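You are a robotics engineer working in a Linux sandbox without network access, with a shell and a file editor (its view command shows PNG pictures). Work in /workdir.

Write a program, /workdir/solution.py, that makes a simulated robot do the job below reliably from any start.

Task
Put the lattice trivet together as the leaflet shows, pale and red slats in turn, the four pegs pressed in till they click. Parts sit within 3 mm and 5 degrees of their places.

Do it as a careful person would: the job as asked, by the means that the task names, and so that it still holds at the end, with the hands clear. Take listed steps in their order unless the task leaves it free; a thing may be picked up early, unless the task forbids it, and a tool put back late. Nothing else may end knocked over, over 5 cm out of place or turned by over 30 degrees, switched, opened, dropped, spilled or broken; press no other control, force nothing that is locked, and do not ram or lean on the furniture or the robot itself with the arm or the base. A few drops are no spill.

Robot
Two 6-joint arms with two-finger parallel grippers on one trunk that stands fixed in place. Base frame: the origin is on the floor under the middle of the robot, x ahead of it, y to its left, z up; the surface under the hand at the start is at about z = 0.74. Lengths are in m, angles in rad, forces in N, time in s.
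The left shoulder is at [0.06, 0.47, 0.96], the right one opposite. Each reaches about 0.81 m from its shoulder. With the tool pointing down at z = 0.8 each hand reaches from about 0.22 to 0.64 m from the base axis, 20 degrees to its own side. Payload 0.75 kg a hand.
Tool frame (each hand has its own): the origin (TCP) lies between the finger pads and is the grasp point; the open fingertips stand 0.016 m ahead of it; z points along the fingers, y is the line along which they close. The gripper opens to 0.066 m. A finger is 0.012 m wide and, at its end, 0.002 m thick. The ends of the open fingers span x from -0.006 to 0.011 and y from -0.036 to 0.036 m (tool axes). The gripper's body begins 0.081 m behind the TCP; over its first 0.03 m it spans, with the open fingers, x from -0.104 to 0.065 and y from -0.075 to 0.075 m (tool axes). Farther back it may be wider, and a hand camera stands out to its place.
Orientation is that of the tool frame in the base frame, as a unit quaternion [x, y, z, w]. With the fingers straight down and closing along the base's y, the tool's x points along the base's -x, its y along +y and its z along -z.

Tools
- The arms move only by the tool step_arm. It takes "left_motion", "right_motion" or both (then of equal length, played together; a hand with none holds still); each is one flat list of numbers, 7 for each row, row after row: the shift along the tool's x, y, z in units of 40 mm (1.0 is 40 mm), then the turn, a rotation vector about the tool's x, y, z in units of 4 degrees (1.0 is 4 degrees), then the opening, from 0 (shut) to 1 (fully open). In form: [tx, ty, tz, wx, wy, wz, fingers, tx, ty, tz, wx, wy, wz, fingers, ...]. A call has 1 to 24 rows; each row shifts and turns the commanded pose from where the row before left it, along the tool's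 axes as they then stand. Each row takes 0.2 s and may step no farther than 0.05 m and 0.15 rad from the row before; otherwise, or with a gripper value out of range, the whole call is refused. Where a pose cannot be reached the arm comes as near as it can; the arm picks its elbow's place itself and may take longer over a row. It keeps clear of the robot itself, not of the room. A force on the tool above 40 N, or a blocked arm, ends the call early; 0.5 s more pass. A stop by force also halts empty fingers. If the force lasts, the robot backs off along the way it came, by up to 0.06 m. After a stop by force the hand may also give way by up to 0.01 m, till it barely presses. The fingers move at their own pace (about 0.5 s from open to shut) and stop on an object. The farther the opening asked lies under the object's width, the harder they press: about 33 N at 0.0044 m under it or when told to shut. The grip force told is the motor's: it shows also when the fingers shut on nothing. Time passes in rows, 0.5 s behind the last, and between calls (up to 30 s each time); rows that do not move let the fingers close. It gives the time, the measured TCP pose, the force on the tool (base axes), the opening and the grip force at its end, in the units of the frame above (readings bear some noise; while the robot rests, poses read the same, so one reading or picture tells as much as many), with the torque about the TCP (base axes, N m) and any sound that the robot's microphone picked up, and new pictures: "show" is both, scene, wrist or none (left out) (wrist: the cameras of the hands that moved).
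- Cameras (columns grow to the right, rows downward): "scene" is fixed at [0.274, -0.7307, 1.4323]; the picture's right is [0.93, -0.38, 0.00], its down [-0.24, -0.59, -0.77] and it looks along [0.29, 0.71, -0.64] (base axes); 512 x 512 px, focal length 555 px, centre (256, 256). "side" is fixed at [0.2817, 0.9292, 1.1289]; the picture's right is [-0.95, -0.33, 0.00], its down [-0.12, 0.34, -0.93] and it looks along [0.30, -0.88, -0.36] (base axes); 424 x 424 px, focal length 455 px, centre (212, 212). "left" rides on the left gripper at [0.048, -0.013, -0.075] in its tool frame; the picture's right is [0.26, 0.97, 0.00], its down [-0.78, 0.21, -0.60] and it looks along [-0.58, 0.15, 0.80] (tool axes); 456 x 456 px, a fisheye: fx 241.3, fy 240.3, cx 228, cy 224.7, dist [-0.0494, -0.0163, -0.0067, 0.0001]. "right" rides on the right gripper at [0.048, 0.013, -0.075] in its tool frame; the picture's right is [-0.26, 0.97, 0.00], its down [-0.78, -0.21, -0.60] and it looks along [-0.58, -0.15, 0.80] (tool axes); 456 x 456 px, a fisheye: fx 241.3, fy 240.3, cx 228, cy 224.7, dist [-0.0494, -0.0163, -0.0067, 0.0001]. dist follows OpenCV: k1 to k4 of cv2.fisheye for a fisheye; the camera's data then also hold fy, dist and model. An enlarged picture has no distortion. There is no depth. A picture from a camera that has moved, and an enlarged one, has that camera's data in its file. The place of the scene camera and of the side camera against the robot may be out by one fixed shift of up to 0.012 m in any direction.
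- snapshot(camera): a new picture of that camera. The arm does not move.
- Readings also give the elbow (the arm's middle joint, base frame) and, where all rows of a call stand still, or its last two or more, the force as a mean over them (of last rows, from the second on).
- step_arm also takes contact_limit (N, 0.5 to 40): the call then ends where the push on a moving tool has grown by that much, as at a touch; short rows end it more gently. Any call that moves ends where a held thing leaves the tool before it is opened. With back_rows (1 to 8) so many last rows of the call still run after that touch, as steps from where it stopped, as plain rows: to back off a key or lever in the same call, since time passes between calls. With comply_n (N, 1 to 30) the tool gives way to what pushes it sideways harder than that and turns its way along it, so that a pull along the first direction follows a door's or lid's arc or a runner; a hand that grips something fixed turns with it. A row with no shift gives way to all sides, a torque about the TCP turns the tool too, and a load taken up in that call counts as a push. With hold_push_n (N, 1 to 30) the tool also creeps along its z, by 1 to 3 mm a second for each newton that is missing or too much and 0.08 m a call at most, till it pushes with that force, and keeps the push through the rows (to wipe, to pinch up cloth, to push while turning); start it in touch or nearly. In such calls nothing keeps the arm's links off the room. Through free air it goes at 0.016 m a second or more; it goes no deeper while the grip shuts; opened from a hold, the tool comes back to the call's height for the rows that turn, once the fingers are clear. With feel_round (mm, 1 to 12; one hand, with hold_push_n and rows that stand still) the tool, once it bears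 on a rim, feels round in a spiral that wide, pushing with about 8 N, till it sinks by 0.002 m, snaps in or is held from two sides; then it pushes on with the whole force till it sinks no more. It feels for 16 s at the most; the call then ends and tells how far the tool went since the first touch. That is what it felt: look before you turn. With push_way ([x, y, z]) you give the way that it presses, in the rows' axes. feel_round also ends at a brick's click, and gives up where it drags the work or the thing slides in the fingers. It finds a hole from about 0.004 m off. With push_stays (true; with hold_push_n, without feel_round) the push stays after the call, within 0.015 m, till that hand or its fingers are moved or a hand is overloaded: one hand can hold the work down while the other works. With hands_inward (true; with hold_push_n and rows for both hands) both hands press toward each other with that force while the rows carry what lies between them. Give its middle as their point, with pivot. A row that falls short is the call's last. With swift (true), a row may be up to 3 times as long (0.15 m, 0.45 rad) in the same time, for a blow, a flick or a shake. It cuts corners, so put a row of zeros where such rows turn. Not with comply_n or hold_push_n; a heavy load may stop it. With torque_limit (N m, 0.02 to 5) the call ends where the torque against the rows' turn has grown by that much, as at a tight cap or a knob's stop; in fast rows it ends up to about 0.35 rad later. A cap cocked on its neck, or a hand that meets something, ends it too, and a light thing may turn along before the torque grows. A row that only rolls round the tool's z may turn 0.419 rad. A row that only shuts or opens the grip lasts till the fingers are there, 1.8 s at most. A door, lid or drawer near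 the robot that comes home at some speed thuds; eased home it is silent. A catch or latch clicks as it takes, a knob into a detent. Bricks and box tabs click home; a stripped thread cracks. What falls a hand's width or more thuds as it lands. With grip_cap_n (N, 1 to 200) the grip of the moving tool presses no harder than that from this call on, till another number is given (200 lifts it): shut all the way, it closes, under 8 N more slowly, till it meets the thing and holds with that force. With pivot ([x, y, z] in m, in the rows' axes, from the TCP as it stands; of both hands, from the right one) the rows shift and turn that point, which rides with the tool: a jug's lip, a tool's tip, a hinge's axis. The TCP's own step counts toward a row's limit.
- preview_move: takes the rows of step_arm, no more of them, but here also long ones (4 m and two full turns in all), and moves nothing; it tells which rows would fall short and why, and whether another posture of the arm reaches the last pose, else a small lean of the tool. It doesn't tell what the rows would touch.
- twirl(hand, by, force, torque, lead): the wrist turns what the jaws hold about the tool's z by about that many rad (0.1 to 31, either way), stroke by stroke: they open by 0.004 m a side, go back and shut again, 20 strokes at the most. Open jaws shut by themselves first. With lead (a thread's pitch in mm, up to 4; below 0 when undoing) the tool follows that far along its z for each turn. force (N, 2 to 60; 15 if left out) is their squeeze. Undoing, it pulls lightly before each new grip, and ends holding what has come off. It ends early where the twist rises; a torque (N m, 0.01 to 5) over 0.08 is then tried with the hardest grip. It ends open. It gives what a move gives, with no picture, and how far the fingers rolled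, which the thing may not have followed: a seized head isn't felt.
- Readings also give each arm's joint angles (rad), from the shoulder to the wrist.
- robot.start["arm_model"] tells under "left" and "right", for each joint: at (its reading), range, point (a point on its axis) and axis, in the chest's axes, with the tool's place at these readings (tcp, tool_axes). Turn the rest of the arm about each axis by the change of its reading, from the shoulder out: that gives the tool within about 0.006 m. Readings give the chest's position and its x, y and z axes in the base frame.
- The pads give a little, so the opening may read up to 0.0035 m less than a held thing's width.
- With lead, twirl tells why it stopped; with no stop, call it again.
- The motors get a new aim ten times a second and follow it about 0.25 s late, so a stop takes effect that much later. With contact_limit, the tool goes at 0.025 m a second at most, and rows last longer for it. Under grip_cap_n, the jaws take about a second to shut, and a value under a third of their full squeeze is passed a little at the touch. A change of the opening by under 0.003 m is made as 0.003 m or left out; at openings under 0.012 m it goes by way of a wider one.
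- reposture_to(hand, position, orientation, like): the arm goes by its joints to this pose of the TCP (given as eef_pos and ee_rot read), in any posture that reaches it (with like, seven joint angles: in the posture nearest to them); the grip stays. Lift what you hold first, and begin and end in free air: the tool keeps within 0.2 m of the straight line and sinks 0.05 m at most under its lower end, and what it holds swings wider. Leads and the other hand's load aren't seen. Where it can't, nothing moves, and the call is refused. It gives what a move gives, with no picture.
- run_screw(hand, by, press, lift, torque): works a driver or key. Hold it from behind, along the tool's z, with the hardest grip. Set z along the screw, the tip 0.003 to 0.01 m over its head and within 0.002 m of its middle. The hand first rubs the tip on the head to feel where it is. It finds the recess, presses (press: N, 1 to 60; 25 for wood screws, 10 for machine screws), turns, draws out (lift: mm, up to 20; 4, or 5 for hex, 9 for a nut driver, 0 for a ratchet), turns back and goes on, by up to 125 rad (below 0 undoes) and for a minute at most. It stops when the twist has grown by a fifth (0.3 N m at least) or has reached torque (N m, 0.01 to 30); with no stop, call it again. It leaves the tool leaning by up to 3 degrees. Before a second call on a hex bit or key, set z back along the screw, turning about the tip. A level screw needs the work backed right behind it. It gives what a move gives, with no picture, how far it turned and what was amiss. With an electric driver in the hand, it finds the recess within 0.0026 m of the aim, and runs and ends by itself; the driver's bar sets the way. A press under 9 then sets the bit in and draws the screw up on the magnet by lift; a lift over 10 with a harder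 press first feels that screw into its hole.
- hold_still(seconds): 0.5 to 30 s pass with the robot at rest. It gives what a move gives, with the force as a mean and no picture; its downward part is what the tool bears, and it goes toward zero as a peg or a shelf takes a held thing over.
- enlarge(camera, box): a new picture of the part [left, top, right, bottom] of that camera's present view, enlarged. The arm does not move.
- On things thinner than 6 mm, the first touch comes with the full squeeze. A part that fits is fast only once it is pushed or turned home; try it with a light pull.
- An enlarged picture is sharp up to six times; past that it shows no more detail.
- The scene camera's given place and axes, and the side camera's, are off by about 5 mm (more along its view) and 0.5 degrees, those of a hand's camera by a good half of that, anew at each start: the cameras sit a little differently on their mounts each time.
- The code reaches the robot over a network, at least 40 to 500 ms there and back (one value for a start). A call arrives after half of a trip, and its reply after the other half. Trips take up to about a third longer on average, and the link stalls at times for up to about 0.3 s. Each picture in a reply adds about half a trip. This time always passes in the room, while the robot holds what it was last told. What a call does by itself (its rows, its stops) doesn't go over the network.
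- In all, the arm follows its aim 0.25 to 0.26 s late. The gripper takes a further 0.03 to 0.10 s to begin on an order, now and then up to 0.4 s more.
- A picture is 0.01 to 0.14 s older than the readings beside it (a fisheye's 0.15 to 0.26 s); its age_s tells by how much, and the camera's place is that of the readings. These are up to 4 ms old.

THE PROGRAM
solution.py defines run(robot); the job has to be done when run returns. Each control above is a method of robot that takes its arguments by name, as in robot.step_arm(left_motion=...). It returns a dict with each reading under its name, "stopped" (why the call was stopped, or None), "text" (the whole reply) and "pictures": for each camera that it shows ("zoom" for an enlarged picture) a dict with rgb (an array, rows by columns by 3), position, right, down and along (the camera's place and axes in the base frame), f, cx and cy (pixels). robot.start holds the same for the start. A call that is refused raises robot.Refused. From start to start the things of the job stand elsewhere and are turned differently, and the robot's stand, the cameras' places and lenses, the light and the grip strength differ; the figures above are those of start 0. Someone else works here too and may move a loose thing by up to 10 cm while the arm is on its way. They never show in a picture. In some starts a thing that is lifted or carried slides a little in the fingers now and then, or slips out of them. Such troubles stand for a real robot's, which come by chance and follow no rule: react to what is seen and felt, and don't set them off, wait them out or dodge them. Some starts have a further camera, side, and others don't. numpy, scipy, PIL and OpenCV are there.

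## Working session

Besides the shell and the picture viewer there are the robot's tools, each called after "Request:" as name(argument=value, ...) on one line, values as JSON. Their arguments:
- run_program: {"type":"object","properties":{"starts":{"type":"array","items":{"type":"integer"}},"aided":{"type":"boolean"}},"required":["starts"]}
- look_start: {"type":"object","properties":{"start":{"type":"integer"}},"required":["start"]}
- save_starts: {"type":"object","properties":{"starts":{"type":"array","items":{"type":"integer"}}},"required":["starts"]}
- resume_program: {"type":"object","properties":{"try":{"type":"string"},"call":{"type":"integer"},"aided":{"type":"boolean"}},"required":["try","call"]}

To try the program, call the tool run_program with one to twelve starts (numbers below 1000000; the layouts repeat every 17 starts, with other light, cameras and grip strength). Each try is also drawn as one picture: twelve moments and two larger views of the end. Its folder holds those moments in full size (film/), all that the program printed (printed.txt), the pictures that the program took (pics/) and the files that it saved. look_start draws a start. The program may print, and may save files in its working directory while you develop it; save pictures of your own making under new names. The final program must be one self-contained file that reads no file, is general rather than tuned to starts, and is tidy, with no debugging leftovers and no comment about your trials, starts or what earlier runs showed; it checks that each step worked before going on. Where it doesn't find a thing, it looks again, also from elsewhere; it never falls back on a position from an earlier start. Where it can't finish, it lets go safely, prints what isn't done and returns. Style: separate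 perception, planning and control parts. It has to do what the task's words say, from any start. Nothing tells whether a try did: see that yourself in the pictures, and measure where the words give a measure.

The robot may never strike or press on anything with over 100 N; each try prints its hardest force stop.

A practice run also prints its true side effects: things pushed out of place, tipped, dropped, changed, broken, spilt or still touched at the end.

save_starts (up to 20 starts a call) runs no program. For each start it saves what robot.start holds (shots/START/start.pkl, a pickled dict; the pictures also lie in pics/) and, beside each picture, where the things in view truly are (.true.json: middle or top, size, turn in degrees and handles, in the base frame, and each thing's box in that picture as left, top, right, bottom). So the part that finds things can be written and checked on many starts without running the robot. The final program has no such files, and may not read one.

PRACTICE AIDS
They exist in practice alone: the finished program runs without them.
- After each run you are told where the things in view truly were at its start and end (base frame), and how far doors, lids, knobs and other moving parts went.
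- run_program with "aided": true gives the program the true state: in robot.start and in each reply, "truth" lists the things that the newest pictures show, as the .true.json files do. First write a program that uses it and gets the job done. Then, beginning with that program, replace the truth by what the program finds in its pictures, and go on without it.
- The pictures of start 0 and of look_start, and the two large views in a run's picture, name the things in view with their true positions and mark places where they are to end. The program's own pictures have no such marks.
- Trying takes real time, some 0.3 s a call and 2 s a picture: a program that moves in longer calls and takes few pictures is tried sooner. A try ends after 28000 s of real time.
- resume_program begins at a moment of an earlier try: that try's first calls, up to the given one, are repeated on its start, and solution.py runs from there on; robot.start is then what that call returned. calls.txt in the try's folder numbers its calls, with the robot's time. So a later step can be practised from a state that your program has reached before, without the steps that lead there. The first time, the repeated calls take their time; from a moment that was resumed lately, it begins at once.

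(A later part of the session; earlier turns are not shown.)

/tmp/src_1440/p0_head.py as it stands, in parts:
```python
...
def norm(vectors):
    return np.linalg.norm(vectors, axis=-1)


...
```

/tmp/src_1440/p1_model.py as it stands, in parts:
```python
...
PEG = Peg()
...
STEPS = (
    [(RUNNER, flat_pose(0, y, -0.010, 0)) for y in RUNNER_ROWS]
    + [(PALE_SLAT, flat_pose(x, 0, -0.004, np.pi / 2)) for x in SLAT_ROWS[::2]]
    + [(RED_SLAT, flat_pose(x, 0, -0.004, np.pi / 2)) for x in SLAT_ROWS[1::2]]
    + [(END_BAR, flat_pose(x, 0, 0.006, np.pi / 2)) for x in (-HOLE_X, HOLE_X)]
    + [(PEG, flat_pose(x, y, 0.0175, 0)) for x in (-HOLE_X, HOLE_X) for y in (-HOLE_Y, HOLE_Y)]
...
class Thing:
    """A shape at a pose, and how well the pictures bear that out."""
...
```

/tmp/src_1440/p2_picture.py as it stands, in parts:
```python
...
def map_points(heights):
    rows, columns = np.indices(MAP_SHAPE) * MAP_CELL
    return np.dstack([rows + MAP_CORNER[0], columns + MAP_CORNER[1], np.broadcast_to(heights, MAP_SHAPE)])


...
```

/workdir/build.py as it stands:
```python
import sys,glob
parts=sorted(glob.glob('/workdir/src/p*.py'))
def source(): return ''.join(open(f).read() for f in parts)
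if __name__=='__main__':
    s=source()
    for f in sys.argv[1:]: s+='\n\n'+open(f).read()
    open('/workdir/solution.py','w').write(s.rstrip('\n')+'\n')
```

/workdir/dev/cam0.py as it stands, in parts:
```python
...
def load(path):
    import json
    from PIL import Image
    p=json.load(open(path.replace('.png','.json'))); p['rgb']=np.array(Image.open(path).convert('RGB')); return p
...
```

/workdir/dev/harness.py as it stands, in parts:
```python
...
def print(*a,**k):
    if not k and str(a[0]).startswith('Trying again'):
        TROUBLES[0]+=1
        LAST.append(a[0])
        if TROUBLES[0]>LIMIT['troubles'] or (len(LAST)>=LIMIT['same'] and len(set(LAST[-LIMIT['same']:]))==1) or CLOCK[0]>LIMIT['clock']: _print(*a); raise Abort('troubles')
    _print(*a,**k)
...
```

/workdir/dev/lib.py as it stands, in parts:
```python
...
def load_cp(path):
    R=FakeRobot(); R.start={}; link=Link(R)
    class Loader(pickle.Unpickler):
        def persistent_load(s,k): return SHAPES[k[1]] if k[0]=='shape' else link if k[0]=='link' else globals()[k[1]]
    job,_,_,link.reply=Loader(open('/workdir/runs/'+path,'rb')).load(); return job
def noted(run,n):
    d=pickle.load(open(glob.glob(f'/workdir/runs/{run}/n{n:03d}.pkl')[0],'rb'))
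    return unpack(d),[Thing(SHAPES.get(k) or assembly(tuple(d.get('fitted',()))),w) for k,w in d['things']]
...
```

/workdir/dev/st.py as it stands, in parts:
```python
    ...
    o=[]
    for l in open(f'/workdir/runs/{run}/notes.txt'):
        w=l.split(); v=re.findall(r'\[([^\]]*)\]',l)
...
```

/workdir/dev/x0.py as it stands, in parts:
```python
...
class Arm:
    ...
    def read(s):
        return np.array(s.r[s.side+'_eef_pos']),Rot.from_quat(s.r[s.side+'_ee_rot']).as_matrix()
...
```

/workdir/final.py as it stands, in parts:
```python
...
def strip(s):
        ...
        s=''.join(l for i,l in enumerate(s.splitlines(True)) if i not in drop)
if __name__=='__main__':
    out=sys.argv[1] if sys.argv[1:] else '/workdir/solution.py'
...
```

```bash
cd /workdir; sed -n 465,548p runs/044_start20/notes.txt | grep -v "ease" | cut -c1-190; echo ...; sed -n 661,690p runs/044_start20/notes.txt | grep -v ease | cut -c1-220; cat dev/zp.py
```

```text
#701  PICK peg left [521.5 391.  783.6] 0.915 0.018 0.018 4.332 [ 2.5 -0.  13. ]
#704 [n160] pick peg 0.900 0.865 0.312 [  1.7   0.5 -20.6  -0.2   0.4  -0.2]
#707  close_on [-0.6  4.3 -4.7 -0.7  0.1  0.5] None
#708  gap 0.017
#710 [n161] load 0.834 0.462 [  1.5 -32.3  -0.2   1.2   0.1  -0.4] 0.017
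#711 [n162] closely 0.844 0.476 [  3.9 -22.8  -0.5   1.2   0.3  -1.2]
#711  fit peg 11 0.001 left 4.444
#714 [n163] load 0.856 0.463 [-0.7 -6.4 -0.   0.1 -0.   0.2] 0.017
#715 [n164] closely 0.783 0.476 [-0.9  0.7 -0.1 -0.  -0.   0.1]
#715 [n165] frame 0.628 0.274 [-1.1 -3.4 -4.1  1.8 -1.5 -0.5]
#720  hole 0.6334696 [-2.  0.  0.]
#720 [n166] over left [0.79, 0.79] 0.476 [ 0.5 -1.4  0.6]
#720  hole 0.6172538 [-0.8  2.4  0. ]
#720 [n167] over right [0.97, 0.97] 0.256 [-0.3  1.2  0.5]
#720  aim [1.8 0.5 4.5] [ 0.5 -0.2] [ 1.9 -1.1 -0.1]
#723  bar [-0.7  0.1 -6.2] [-0.6  1.2  2.1]
#726  probe [ 0.1 -0.2  8.2] [ 0. -0. -0.] [-0.2 -1.9  6.5]
#728  probe [-0.5  0.2  7.7] [ 0. -0. -0.] [ 3.5 -5.1  0.2]
#732  probe [ 2.7 -1.4  5.6] [ 2.7 -0.7 -0. ] [ 2.9 -3.7 12.4]
#735  == checkpoint [11, 13] clock 1632 cpu 175
#740 [n168] frame 0.639 0.674 [ 3.8  0.5  3.5 -1.6  0.5  0.8]
#740  press left 0.222
#743     reply ['stopped in row 5 (left hand): touch']
#743  touch [ 0.6 -1.1 14.9] [-1.3  1.3  1.3]
#744  push 6 [ 5.1  0.1 -1.8] [-1.3 -0.2 14.9] [ 2.3 -5.2 16.9]
#745  push 9 [ 6.1  1.8 -1.8] [-1.8 -0.  14.8] [-1.1 -3.1 18.2]
#746  push 12 [-0.9  1.3  0. ] [-1.9  0.  15. ] [-0.8 -3.5 18.9]
#747  push 15 [0.8 0.4 2.7] [-1.8  0.1 15. ] [-3.6 -1.4 20.6]
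#748  push 18 [0.8 0.4 2.7] [-1.9  0.2 15. ] [-3.1 -0.4 21. ]
#749  push 21 [0.7 0.4 2.7] [-1.6  0.2 15. ] [-3.8 -2.5 24.2]
#750  push 24 [ 1.   4.8 -0. ] [-1.2  0.6 14.9] [-4.4 -0.1 25.5]
#751  push 27 [ 1.7  2.1 -1.8] [-0.2  0.1 14.8] [-2.5 -2.1 29.5]
#752  push 30 [ 0.7  0.4 -0. ] [ 0.3  0.  14.8] [-4.2  1.  28.5]
#753  push 33 [ 0.7  0.4 -0. ] [ 0.3  0.  14.8] [-1.1 -4.6 35. ]
#758 [n169] frame 0.652 0.679 [ 0.4 -0.2 -2.2  0.5 -0.2 -0.3]
#758  press left 0.026
#761     reply ['stopped in row 7 (left hand): touch']
#761  touch [ 1.3 -3.2 15.4] [-0.3  0.7  0. ]
#762  push 6 [ 5.1  6.5 -3. ] [-2.8  0.  16. ] [ 0.5 -1.8  8.9]
#763  push 9 [6.  8.2 1.4] [-2.8  0.4 15.8] [ 0.3 -5.6 15.2]
#764  push 12 [ 6.8  5.5 -1.3] [-2.6  0.2 15.8] [-1.5 -1.9 16.8]
#765  push 15 [2.  1.3 3.2] [-1.2 -0.1 15.3] [-0.5 -4.7 21.6]
#766  push 18 [-0.9 -3.9  3.3] [-0.3 -0.8 15.4] [ 0.  -6.5 24. ]
#767  push 21 [-0.9 -3.9 -1.2] [ 0.1 -0.7 15.4] [ 0.3 -7.3 26.5]
#768  push 24 [-0.9 -3.9 -1.2] [ 0.1 -0.5 15.4] [ 0.8 -7.6 28.4]
#769  push 27 [-0.8 -3.9 -2.9] [-0.6 -0.5 15.4] [-1.5 -5.5 30. ]
#770  push 30 [2.  1.3 3.3] [-0.6  0.7 15.2] [-1.1 -6.3 29.2]
#771  push 33 [-0.6  0.6  1.5] [-0.7  0.9 15.3] [-3.1 -4.6 32.3]
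#772  push 36 [ 0.6  6.8 -0.2] [-1.1  1.6 15.2] [-4.3  1.5 32.3]
#773  push 39 [ 0.6  6.8 -0.2] [-1.1  1.5 15.1] [-3.7 -3.3 34. ]
#775  TROUBLE the peg does not click in 
#781 [n170] search [266.2  90.7 760. ] 0.050 []
#781 [n171] search [266.2  90.7 760. ] 0.050 []
#781  boards []
#787 [n172] search [266.2  90.7 760. ] 0.140 [('peg', array([244.,  74., 752.]), 123, 0.54, 0.65)]
#787 [n173] search [266.2  90.7 760. ] 0.140 [('peg', array([244.,  74., 752.]), 123, 0.54, 0.65)]
#787  drags 0.229 0 False
#787  == checkpoint [11, 13] clock 1731 cpu 183
#793  align 0.672 0.424 [-1.2 -2.7 -1.  -0.   0.6  0.8]
#793  align 0.757 0.710 [-2.9  1.1 -3.5 -1.1  0.2  1.1]
#793 [n174] seat 8 0.591 0.731 [ 42.5   7.5 -23.   -0.   -1.1  -0.2]
#793 [n175] seat 8 0.591 0.731 [ 42.5   7.5 -23.   -0.   -1.1  -0.2]
#793  == checkpoint [11, 13] clock 1745 cpu 185
#800 [n176] search [ 717.2 -529.7  760. ] 0.045 []
#800 [n177] search [ 717.2 -529.7  760. ] 0.045 []
#807 [n178] search [244.4  74.  760. ] 0.045 []
#807 [n179] search [244.4  74.  760. ] 0.045 []
#807  TROUBLE no peg is in sight 
#807  drags 0.229 0 False
#807  == checkpoint [11, 13] clock 1783 cpu 192
#844 [n191] survey
#844 [n192] locate (array([372.9,  -7.3, 765.2]), np.float64(-15.357595819142567), np.float64(0.7660182307386815))
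#844  found [('peg', 727, 393, 748, 73, 0.41)]
#852 [n193] search [727.9 393.1 760. ] 0.045 [('peg', array([728., 393., 750.]), 77, 0.58, 0.77)]
#852 [n194] search [727.9 393.1 760. ] 0.045 [('peg', array([728., 393., 750.]), 77, 0.58, 0.77)]
...
#1118  == checkpoint [13] clock 2426 cpu 311
#1125 [n279] search [ 712.3 -574.9  760. ] 0.045 [('peg', array([ 705., -619.,  751.]), 83, 0.49, 0.56)]
#1125 [n280] search [ 712.3 -574.9  760. ] 0.045 [('peg', array([ 705., -619.,  751.]), 83, 0.49, 0.56)]
#1125  PICK peg right [ 705.1 -618.8  751.2] 4.844 0.018 0.044 41.886 [ 2.5 -0.   9. ]
#1129 [n281] pick peg 0.508 0.600 0.780 [-104.8   30.5   10.2   -1.1   -1.4    0.2]
#1132  close_on [ 9.1 -2.3  2.9 -0.3 -1.4 -3.9] None
#1133  gap 0.005
#1135 [n282] load 0.711 0.344 [-0.1  4.8 -0.4  7.6 -0.4  5.6] 0.004
#1136 [n283] closely 0.419 0.363 [ 1.1  8.6  0.   7.5 -0.4  6.4]
#1136  fit peg 13 1.057 right 41.630
#1138  TROUBLE the peg has left the right hand 
#1149 [n284] search [515.1  21.8 760. ] 0.050 [('peg', array([533.,  10., 745.]), 177, 0.6, 0.59)]
#1149 [n285] search [515.1  21.8 760. ] 0.050 [('peg', array([533.,  10., 745.]), 177, 0.6, 0.59)]
#1149  boards []
#1149  drags 0.228 0 False
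#1149  == checkpoint [13] clock 2529 cpu 322
#1149  SLIDE peg left [532.9  10.  745.2] [16. 62.  0.]
#1154  slide [-5.2  4.3 -6.4] [-4.5  4.8  4.2]
#1155  slide [ -0.2   1.1 -11.9] [-4.2  4.8  7.2]
#1157  slid [ -0.5   1.2 -22. ] [10.  -7.2 -2.9]
#1165 [n286] search [540.9  41.  760. ] 0.050 []
#1165 [n287] search [540.9  41.  760. ] 0.050 []
#1165  boards []
#1171 [n288] search [540.9  41.  760. ] 0.140 [('peg', array([ 498., -104.,  777.]), 110, 0.6, 0.65)]
#1171 [n289] search [540.9  41.  760. ] 0.140 [('peg', array([ 498., -104.,  777.]), 110, 0.6, 0.65)]
#1179 [n290] search [ 497.8 -104.2  760. ] 0.045 []
#1179 [n291] search [ 497.8 -104.2  760. ] 0.045 []
#1179  TROUBLE no peg is in sight 
from lib import *
# zp.py RUN x,y,z =half n n ... : crops about a point
ims=[]; half=45
for a in sys.argv[1:]:
    if a.startswith('='): half=int(a[1:]); continue
    if '_' in a: run=a; continue
    if ',' in a: spot=np.array([float(x) for x in a.split(',')])/1000; continue
    raw=a.endswith('r'); n=int(a.rstrip('r')); p,T=noted(run,n)
    k=330//(2*half)+1; im=draw(p,[] if raw else T,k)
    c=p.pixels(spot[None])[0]; u,v=(np.clip(c,half,456-half)*k).astype(int); h=half*k
    im=cv2.resize(im[v-h:v+h,u-h:u+h],(300,300),interpolation=cv2.INTER_AREA); cv2.putText(im,run.split('start')[1]+':'+str(n),(5,20),0,.6,(255,255,255),2); ims.append(im)
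mont(ims,min(4,len(ims)))
```

```bash
cd /workdir/dev; python3 zp.py 044_start20 266,91,780 =60 168r 169r 170r 171r 174r 175r 178r 179r 705,-619,751 279r 280r 281r 282r; ls ../runs/044_start20 | grep -v "^n[0-9]\|^cp_"
```

```text
calls.txt
film
film.png
notes.txt
pics
printed.txt
solution.py
texts.txt
```

View /workdir/pics/m.png

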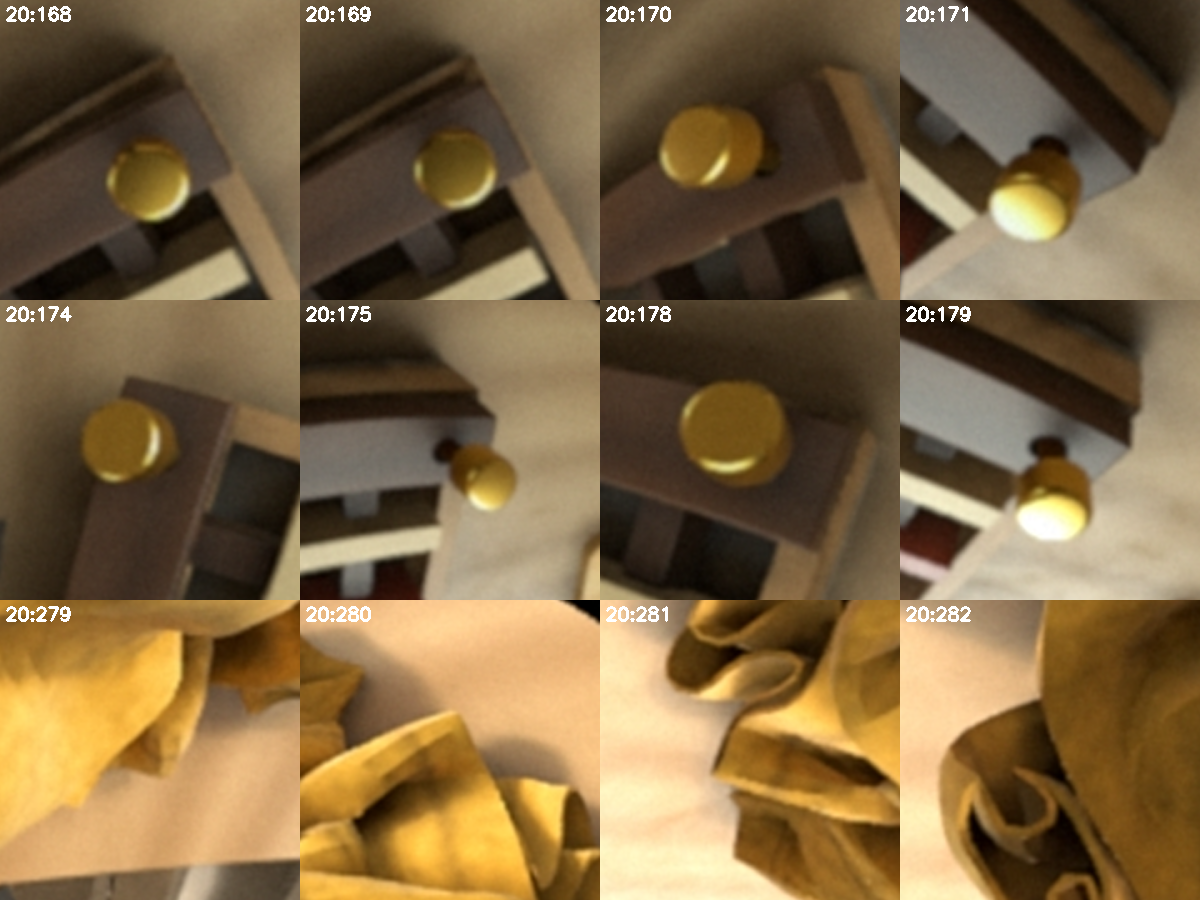

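```bash
cd /workdir/dev; cat > pset.py <<'EOF'
from lib import *
import re
def searches(run):
    out=[]; cp=None; steps=None; L=open(f'/workdir/runs/{run}/notes.txt').read().split('\n')
    for i,l in enumerate(L):
        m=re.match(r'#(\d+)  == checkpoint \[(.*?)\]',l)
        if m: cp=int(m[1]); steps=[int(x) for x in m[2].split(',') if x.strip()]
        m=re.match(r'#(\d+) \[n(\d+)\] search \[(.*?)\] ([\d.]+) (.*)',l)
        if m and (('peg' in m[5]) or (steps and steps[0]>=10 and m[5]=='[]')):
            if out and out[-1]['call']==int(m[1]): out[-1]['n'].append(int(m[2]))
            else: out.append(dict(run=run,call=int(m[1]),n=[int(m[2])],spot=np.array(m[3].split(),float)/1000,radius=float(m[4]),old=re.sub(r"array|'peg',|\(|\)| ",'',m[5]),cp=cp))
    return out
def setup(s):
    job=load_cp(f"{s['run']}/cp_{s['cp']}.pkl") if s['cp'] else None
    if job is None:
        job=load_cp(f"{s['run']}/"+min((f.split('/')[-1] for f in glob.glob(f"/workdir/runs/{s['run']}/cp_*.pkl")),key=lambda f:int(f[3:-4])))
    sc=job.scene; pics=[noted(s['run'],n)[0] for n in s['n']]
    d=pickle.load(open(f"/workdir/runs/{s['run']}/n{s['n'][0]:03d}.pkl",'rb'))
    sc.fitted={k:sc.fitted.get(k) or Thing(*STEPS[k]) for k in d['fitted']}
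    sc.loose=[p for p in sc.loose if p.shape is not PEG or norm((p.position-s['spot'])[:2])>0.6*s['radius']]
    sc.missing=lambda shape,m=sc.missing:max(m(shape),1)
    reach=s['radius']+PEG.size[0]/2
    return job,sc,pics,norm(map_points(s['spot'][2])-s['spot'])<reach+0.015
ALL=[s for r in sorted(glob.glob('/workdir/runs/044_start*')) for s in searches(r.split('/')[-1])]
if __name__=='__main__':
    for i,s in enumerate(ALL): print(i,s['run'][9:],s['n'],(s['spot'][:2]*1000).round(),s['radius'],s['old'])
EOF
python3 pset.py | cut -c1-110
```

```text
0 17 [124, 125] [402. 431.] 0.045 [[402.,430.,750.],78,0.82,0.77]
1 17 [126, 127] [663. 437.] 0.045 [[660.,436.,749.],76,0.54,0.74]
2 17 [149, 150] [725. 421.] 0.045 [[722.,419.,749.],77,0.6,0.77]
3 17 [187, 188] [517. 397.] 0.045 [[517.,397.,783.],2,0.6,0.73]
4 17 [189, 190] [513. 424.] 0.05 [[518.,398.,783.],1,0.76,0.81]
5 17 [191, 192] [518. 425.] 0.05 [[518.,397.,783.],2,0.55,0.79]
6 17 [196, 197] [420. 260.] 0.05 []
7 17 [198, 199] [420. 260.] 0.14 [[454.,384.,760.],81,0.66,0.67]
8 17 [200, 201] [454. 384.] 0.045 []
9 17 [215, 216] [ 754. -556.] 0.045 []
10 17 [230, 231] [210. -42.] 0.045 []
11 17 [245, 246] [422. 264.] 0.045 []
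12 17 [260, 261] [413. 260.] 0.045 []
13 17 [262, 263] [238. -65.] 0.045 []
14 20 [118, 119] [646. 434.] 0.045 [[644.,433.,751.],98,0.64,0.82]
15 20 [120, 121] [368. 381.] 0.045 [[369.,380.,750.],103,0.78,0.8]
16 20 [158, 159] [520. 392.] 0.045 [[521.,391.,784.],1,0.56,0.78]
17 20 [170, 171] [266.  91.] 0.05 []
18 20 [172, 173] [266.  91.] 0.14 [[244.,74.,752.],123,0.54,0.65]
19 20 [176, 177] [ 717. -530.] 0.045 []
20 20 [178, 179] [244.  74.] 0.045 []
21 20 [193, 194] [728. 393.] 0.045 [[728.,393.,750.],77,0.58,0.77]
22 20 [231, 232] [ 750. -519.] 0.045 []
23 20 [246, 247] [250.  93.] 0.045 []
24 20 [248, 249] [ 772. -557.] 0.045 []
25 20 [263, 264] [229. -39.] 0.045 []
26 20 [279, 280] [ 712. -575.] 0.045 [[705.,-619.,751.],83,0.49,0.56]
27 20 [284, 285] [515.  22.] 0.05 [[533.,10.,745.],177,0.6,0.59]
28 20 [286, 287] [541.  41.] 0.05 []
29 20 [288, 289] [541.  41.] 0.14 [[498.,-104.,777.],110,0.6,0.65]
30 20 [290, 291] [ 498. -104.] 0.045 []
31 20 [305, 306] [230. -39.] 0.045 []
32 20 [320, 321] [586. -94.] 0.045 []
33 20 [322, 323] [574. -67.] 0.045 []
34 20 [338, 339] [212. -45.] 0.045 []
35 20 [353, 354] [265.  90.] 0.045 [[266.,92.,781.],176,0.49,0.56]
36 20 [356, 357] [267.  92.] 0.05 [[266.,92.,781.],168,0.51,0.58]
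37 22 [124, 125] [524. 340.] 0.045 [[524.,340.,784.],1,0.69,0.82]
38 22 [137, 138] [545. 425.] 0.045 [[543.,426.,751.],77,0.75,0.78]
39 22 [150, 151] [694. 385.] 0.045 [[694.,385.,751.],78,0.9,0.86]
40 22 [153, 154] [693. 384.] 0.05 [[694.,384.,751.],78,0.91,0.88]
41 22 [156, 157] [694. 386.] 0.05 [[694.,384.,751.],77,0.89,0.83]
42 22 [178, 179] [ 713. -546.] 0.045 []
43 22 [193, 194] [373. 285.] 0.045 [[375.,284.,750.],78,0.84,0.85]
44 22 [196, 197] [375. 285.] 0.05 [[375.,284.,751.],78,0.79,0.75]
45 24 [144, 145] [484. 339.] 0.045 [[485.,338.,750.],77,0.71,0.73]
46 24 [167, 168] [546. 346.] 0.045 [[546.,345.,751.],76,0.75,0.79]
47 24 [180, 181] [593.  56.] 0.045 [[592.,55.,750.],78,0.89,0.8]
48 24 [197, 198] [ 495. -177.] 0.05 []
49 24 [199, 200] [ 495. -177.] 0.14 []
50 24 [203, 204] [740. 301.] 0.045 [[739.,300.,751.],77,0.61,0.7]
51 24 [206, 207] [739. 300.] 0.05 [[739.,300.,751.],78,0.59,0.76]
52 24 [208, 209] [739. 300.] 0.14 [[739.,300.,751.],77,0.65,0.74,[654.,303.,750.],75,0.5,0.77]
53 24 [210, 211] [654. 303.] 0.045 []
54 24 [212, 213] [739. 300.] 0.045 [[739.,300.,750.],79,0.55,0.69]
55 24 [214, 215] [743. 322.] 0.05 [[747.,295.,752.],74,0.59,0.74]
56 24 [216, 217] [743. 322.] 0.14 [[747.,295.,751.],78,0.67,0.73]
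57 24 [218, 219] [747. 296.] 0.045 [[748.,295.,751.],79,0.58,0.75]
58 24 [220, 221] [752. 306.] 0.05 [[793.,292.,752.],77,0.65,0.76]
59 24 [222, 223] [752. 306.] 0.14 [[793.,292.,751.],77,0.77,0.78,[650.,310.,750.],79,0.45,0.68]
60 24 [224, 225] [650. 310.] 0.045 [[653.,310.,745.],175,0.67,0.56]
61 24 [239, 240] [792. 293.] 0.045 [[792.,291.,752.],79,0.69,0.79]
62 24 [241, 242] [792. 291.] 0.045 [[794.,292.,751.],78,0.77,0.78]
63 24 [243, 244] [794. 292.] 0.045 [[793.,291.,751.],78,0.79,0.81]
64 24 [245, 246] [793. 291.] 0.045 [[793.,291.,752.],77,0.79,0.8]
65 25 [15, 16] [408. 461.] 0.045 [[408.,443.,759.],78,0.7,0.8]
66 25 [17, 18] [661. 513.] 0.045 [[661.,511.,750.],76,0.54,0.59]
67 25 [130, 131] [650. 403.] 0.045 [[649.,402.,760.],78,0.62,0.79]
68 25 [154, 155] [689. 443.] 0.045 [[688.,442.,760.],78,0.67,0.84]
69 28 [161, 162] [405. 299.] 0.045 [[406.,299.,760.],77,0.72,0.76]
70 28 [163, 164] [575. 438.] 0.045 [[576.,438.,750.],75,0.6,0.71]
71 28 [189, 190] [549. 107.] 0.045 [[549.,107.,751.],100,0.69,0.78]
72 28 [209, 210] [707. 415.] 0.045 [[706.,416.,751.],76,0.54,0.72]
73 29 [116, 117] [378. 355.] 0.045 [[378.,353.,750.],75,0.77,0.74]
74 29 [129, 130] [545. 400.] 0.045 [[543.,400.,750.],76,0.66,0.81]
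75 29 [142, 143] [663. 396.] 0.045 [[663.,396.,751.],80,0.59,0.65]
76 29 [144, 145] [717. 306.] 0.045 [[717.,307.,760.],77,0.91,0.87]
77 29 [154, 155] [ 428. -163.] 0.05 []
78 29 [156, 157] [ 428. -163.] 0.14 []
79 29 [187, 188] [406.  64.] 0.045 []
80 29 [215, 216] [371.  30.] 0.045 []
81 29 [256, 257] [392.  93.] 0.045 [[403.,65.,755.],82,0.57,0.61]
82 29 [258, 259] [403.  65.] 0.045 []
83 29 [286, 287] [394.  94.] 0.045 []
84 29 [288, 289] [ 426. -151.] 0.045 []
85 29 [316, 317] [394.  23.] 0.045 []
86 29 [331, 332] [394.  92.] 0.045 []
87 30 [119, 120] [404. 383.] 0.045 [[407.,386.,761.],76,0.77,0.79]
88 30 [121, 122] [588. 441.] 0.045 [[589.,440.,752.],78,0.71,0.8]
89 30 [145, 146] [677. 404.] 0.045 [[682.,400.,762.],77,0.57,0.65]
90 30 [153, 154] [374. -28.] 0.05 []
91 30 [155, 156] [374. -28.] 0.14 []
92 30 [170, 171] [541. 425.] 0.045 [[541.,424.,749.],81,0.76,0.7]
93 30 [172, 173] [341.  41.] 0.045 []
94 30 [174, 175] [550. 439.] 0.05 [[535.,432.,752.],76,0.87,0.83]
95 30 [176, 177] [550. 439.] 0.14 [[535.,431.,751.],76,0.85,0.79,[438.,403.,746.],176,0.81,0.64]
96 30 [178, 179] [535. 431.] 0.045 [[535.,432.,751.],79,0.81,0.76]
97 30 [191, 192] [438. 403.] 0.045 []
98 30 [206, 207] [334.  34.] 0.045 [[337.,32.,756.],115,0.53,0.54]
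99 30 [208, 209] [336.  32.] 0.045 [[337.,31.,755.],114,0.51,0.54]
100 30 [223, 224] [325.  16.] 0.045 []
101 30 [238, 239] [542. -62.] 0.045 []
102 30 [240, 241] [326.  20.] 0.045 []
103 30 [268, 269] [244.  26.] 0.045 []
104 30 [270, 271] [256.  41.] 0.045 []
105 30 [285, 286] [337.  32.] 0.045 [[336.,33.,757.],114,0.53,0.55]
106 30 [287, 288] [333.  21.] 0.05 []
107 30 [289, 290] [333.  21.] 0.14 []
108 31 [128, 129] [394. 304.] 0.045 [[393.,305.,759.],78,0.71,0.75]
109 31 [145, 146] [542. 418.] 0.045 [[540.,418.,749.],76,0.61,0.65]
110 31 [161, 162] [650. 385.] 0.045 [[650.,384.,750.],80,0.85,0.83]
111 31 [163, 164] [515. 345.] 0.045 [[515.,345.,783.],1,0.67,0.81]
112 31 [165, 166] [514. 372.] 0.05 [[515.,346.,783.],3,0.69,0.79]
113 31 [167, 168] [513. 373.] 0.05 [[516.,346.,783.],2,0.66,0.83]
114 31 [169, 170] [514. 373.] 0.05 [[516.,345.,782.],2,0.64,0.82]
115 31 [171, 172] [516. 372.] 0.05 [[516.,346.,783.],2,0.68,0.84]
116 31 [173, 174] [515. 373.] 0.05 [[516.,346.,784.],1,0.7,0.83]
117 31 [175, 176] [516. 373.] 0.05 [[516.,346.,783.],1,0.72,0.83]
118 31 [177, 178] [516. 373.] 0.05 [[516.,346.,783.],1,0.71,0.85]
119 31 [179, 180] [515. 373.] 0.05 [[516.,346.,783.],2,0.68,0.81]
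120 31 [181, 182] [514. 373.] 0.05 [[516.,346.,784.],1,0.73,0.86]
121 31 [183, 184] [516. 373.] 0.05 [[517.,346.,783.],0,0.66,0.8]
122 31 [185, 186] [518. 374.] 0.05 [[516.,346.,783.],2,0.68,0.8]
123 31 [187, 188] [514. 373.] 0.05 [[516.,346.,783.],2,0.67,0.83]
124 31 [189, 190] [514. 373.] 0.05 [[517.,346.,784.],1,0.66,0.81]
125 31 [191, 192] [517. 373.] 0.05 [[517.,346.,783.],1,0.68,0.82]
126 31 [193, 194] [516. 373.] 0.05 [[516.,346.,783.],0,0.7,0.77]
127 31 [195, 196] [516. 374.] 0.05 [[516.,346.,783.],1,0.68,0.8]
128 31 [210, 211] [649. 384.] 0.045 [[650.,384.,750.],79,0.82,0.79]
129 31 [228, 229] [515. 348.] 0.045 [[513.,348.,784.],1,0.68,0.83]
130 32 [15, 16] [ 661. -104.] 0.045 [[689.,-62.,757.],79,0.48,0.63]
131 32 [129, 130] [395. 347.] 0.045 [[393.,346.,750.],76,0.66,0.8]
132 32 [142, 143] [676. 427.] 0.045 [[678.,453.,750.],82,0.56,0.66]
133 32 [145, 146] [679. 453.] 0.05 [[678.,453.,750.],82,0.57,0.76]
134 32 [176, 177] [568. 400.] 0.045 [[568.,399.,784.],1,0.63,0.73]
135 32 [181, 182] [420. 260.] 0.05 []
136 32 [183, 184] [420. 260.] 0.14 [[481.,393.,755.],178,0.72,0.71]
137 32 [185, 186] [481. 393.] 0.045 []
138 32 [187, 188] [689. -62.] 0.045 []
139 32 [202, 203] [524. 144.] 0.045 []
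140 32 [204, 205] [716. 394.] 0.045 [[716.,393.,762.],76,0.54,0.71]
141 32 [209, 210] [358. 181.] 0.05 [[359.,177.,750.],77,0.79,0.76]
142 32 [211, 212] [358. 181.] 0.14 [[359.,177.,749.],76,0.87,0.76,[406.,260.,752.],78,0.64,0.54]
143 32 [213, 214] [406. 260.] 0.045 []
144 32 [215, 216] [359. 177.] 0.045 [[360.,177.,750.],77,0.82,0.8]
145 32 [250, 251] [404. 278.] 0.045 []
146 32 [267, 268] [410. 260.] 0.045 []
147 32 [282, 283] [407. 258.] 0.045 [[409.,261.,748.],82,0.53,0.54]
148 32 [285, 286] [407. 257.] 0.05 [[403.,252.,752.],89,0.58,0.52]
149 32 [300, 301] [402. 258.] 0.045 [[410.,261.,749.],77,0.64,0.55]
150 32 [303, 304] [407. 252.] 0.05 [[410.,258.,746.],71,0.66,0.59]
151 32 [305, 306] [388. 262.] 0.05 [[378.,271.,750.],78,0.55,0.77]
152 32 [308, 309] [378. 271.] 0.05 [[378.,271.,751.],77,0.51,0.75]
153 33 [114, 115] [380. 315.] 0.045 [[380.,315.,756.],65,0.66,0.71]
154 33 [127, 128] [541. 434.] 0.045 [[542.,434.,751.],76,0.63,0.77]
155 33 [150, 151] [682. 434.] 0.045 [[681.,433.,748.],179,0.87,0.87]
156 33 [168, 169] [695. 314.] 0.045 [[695.,314.,762.],78,0.89,0.89]
```

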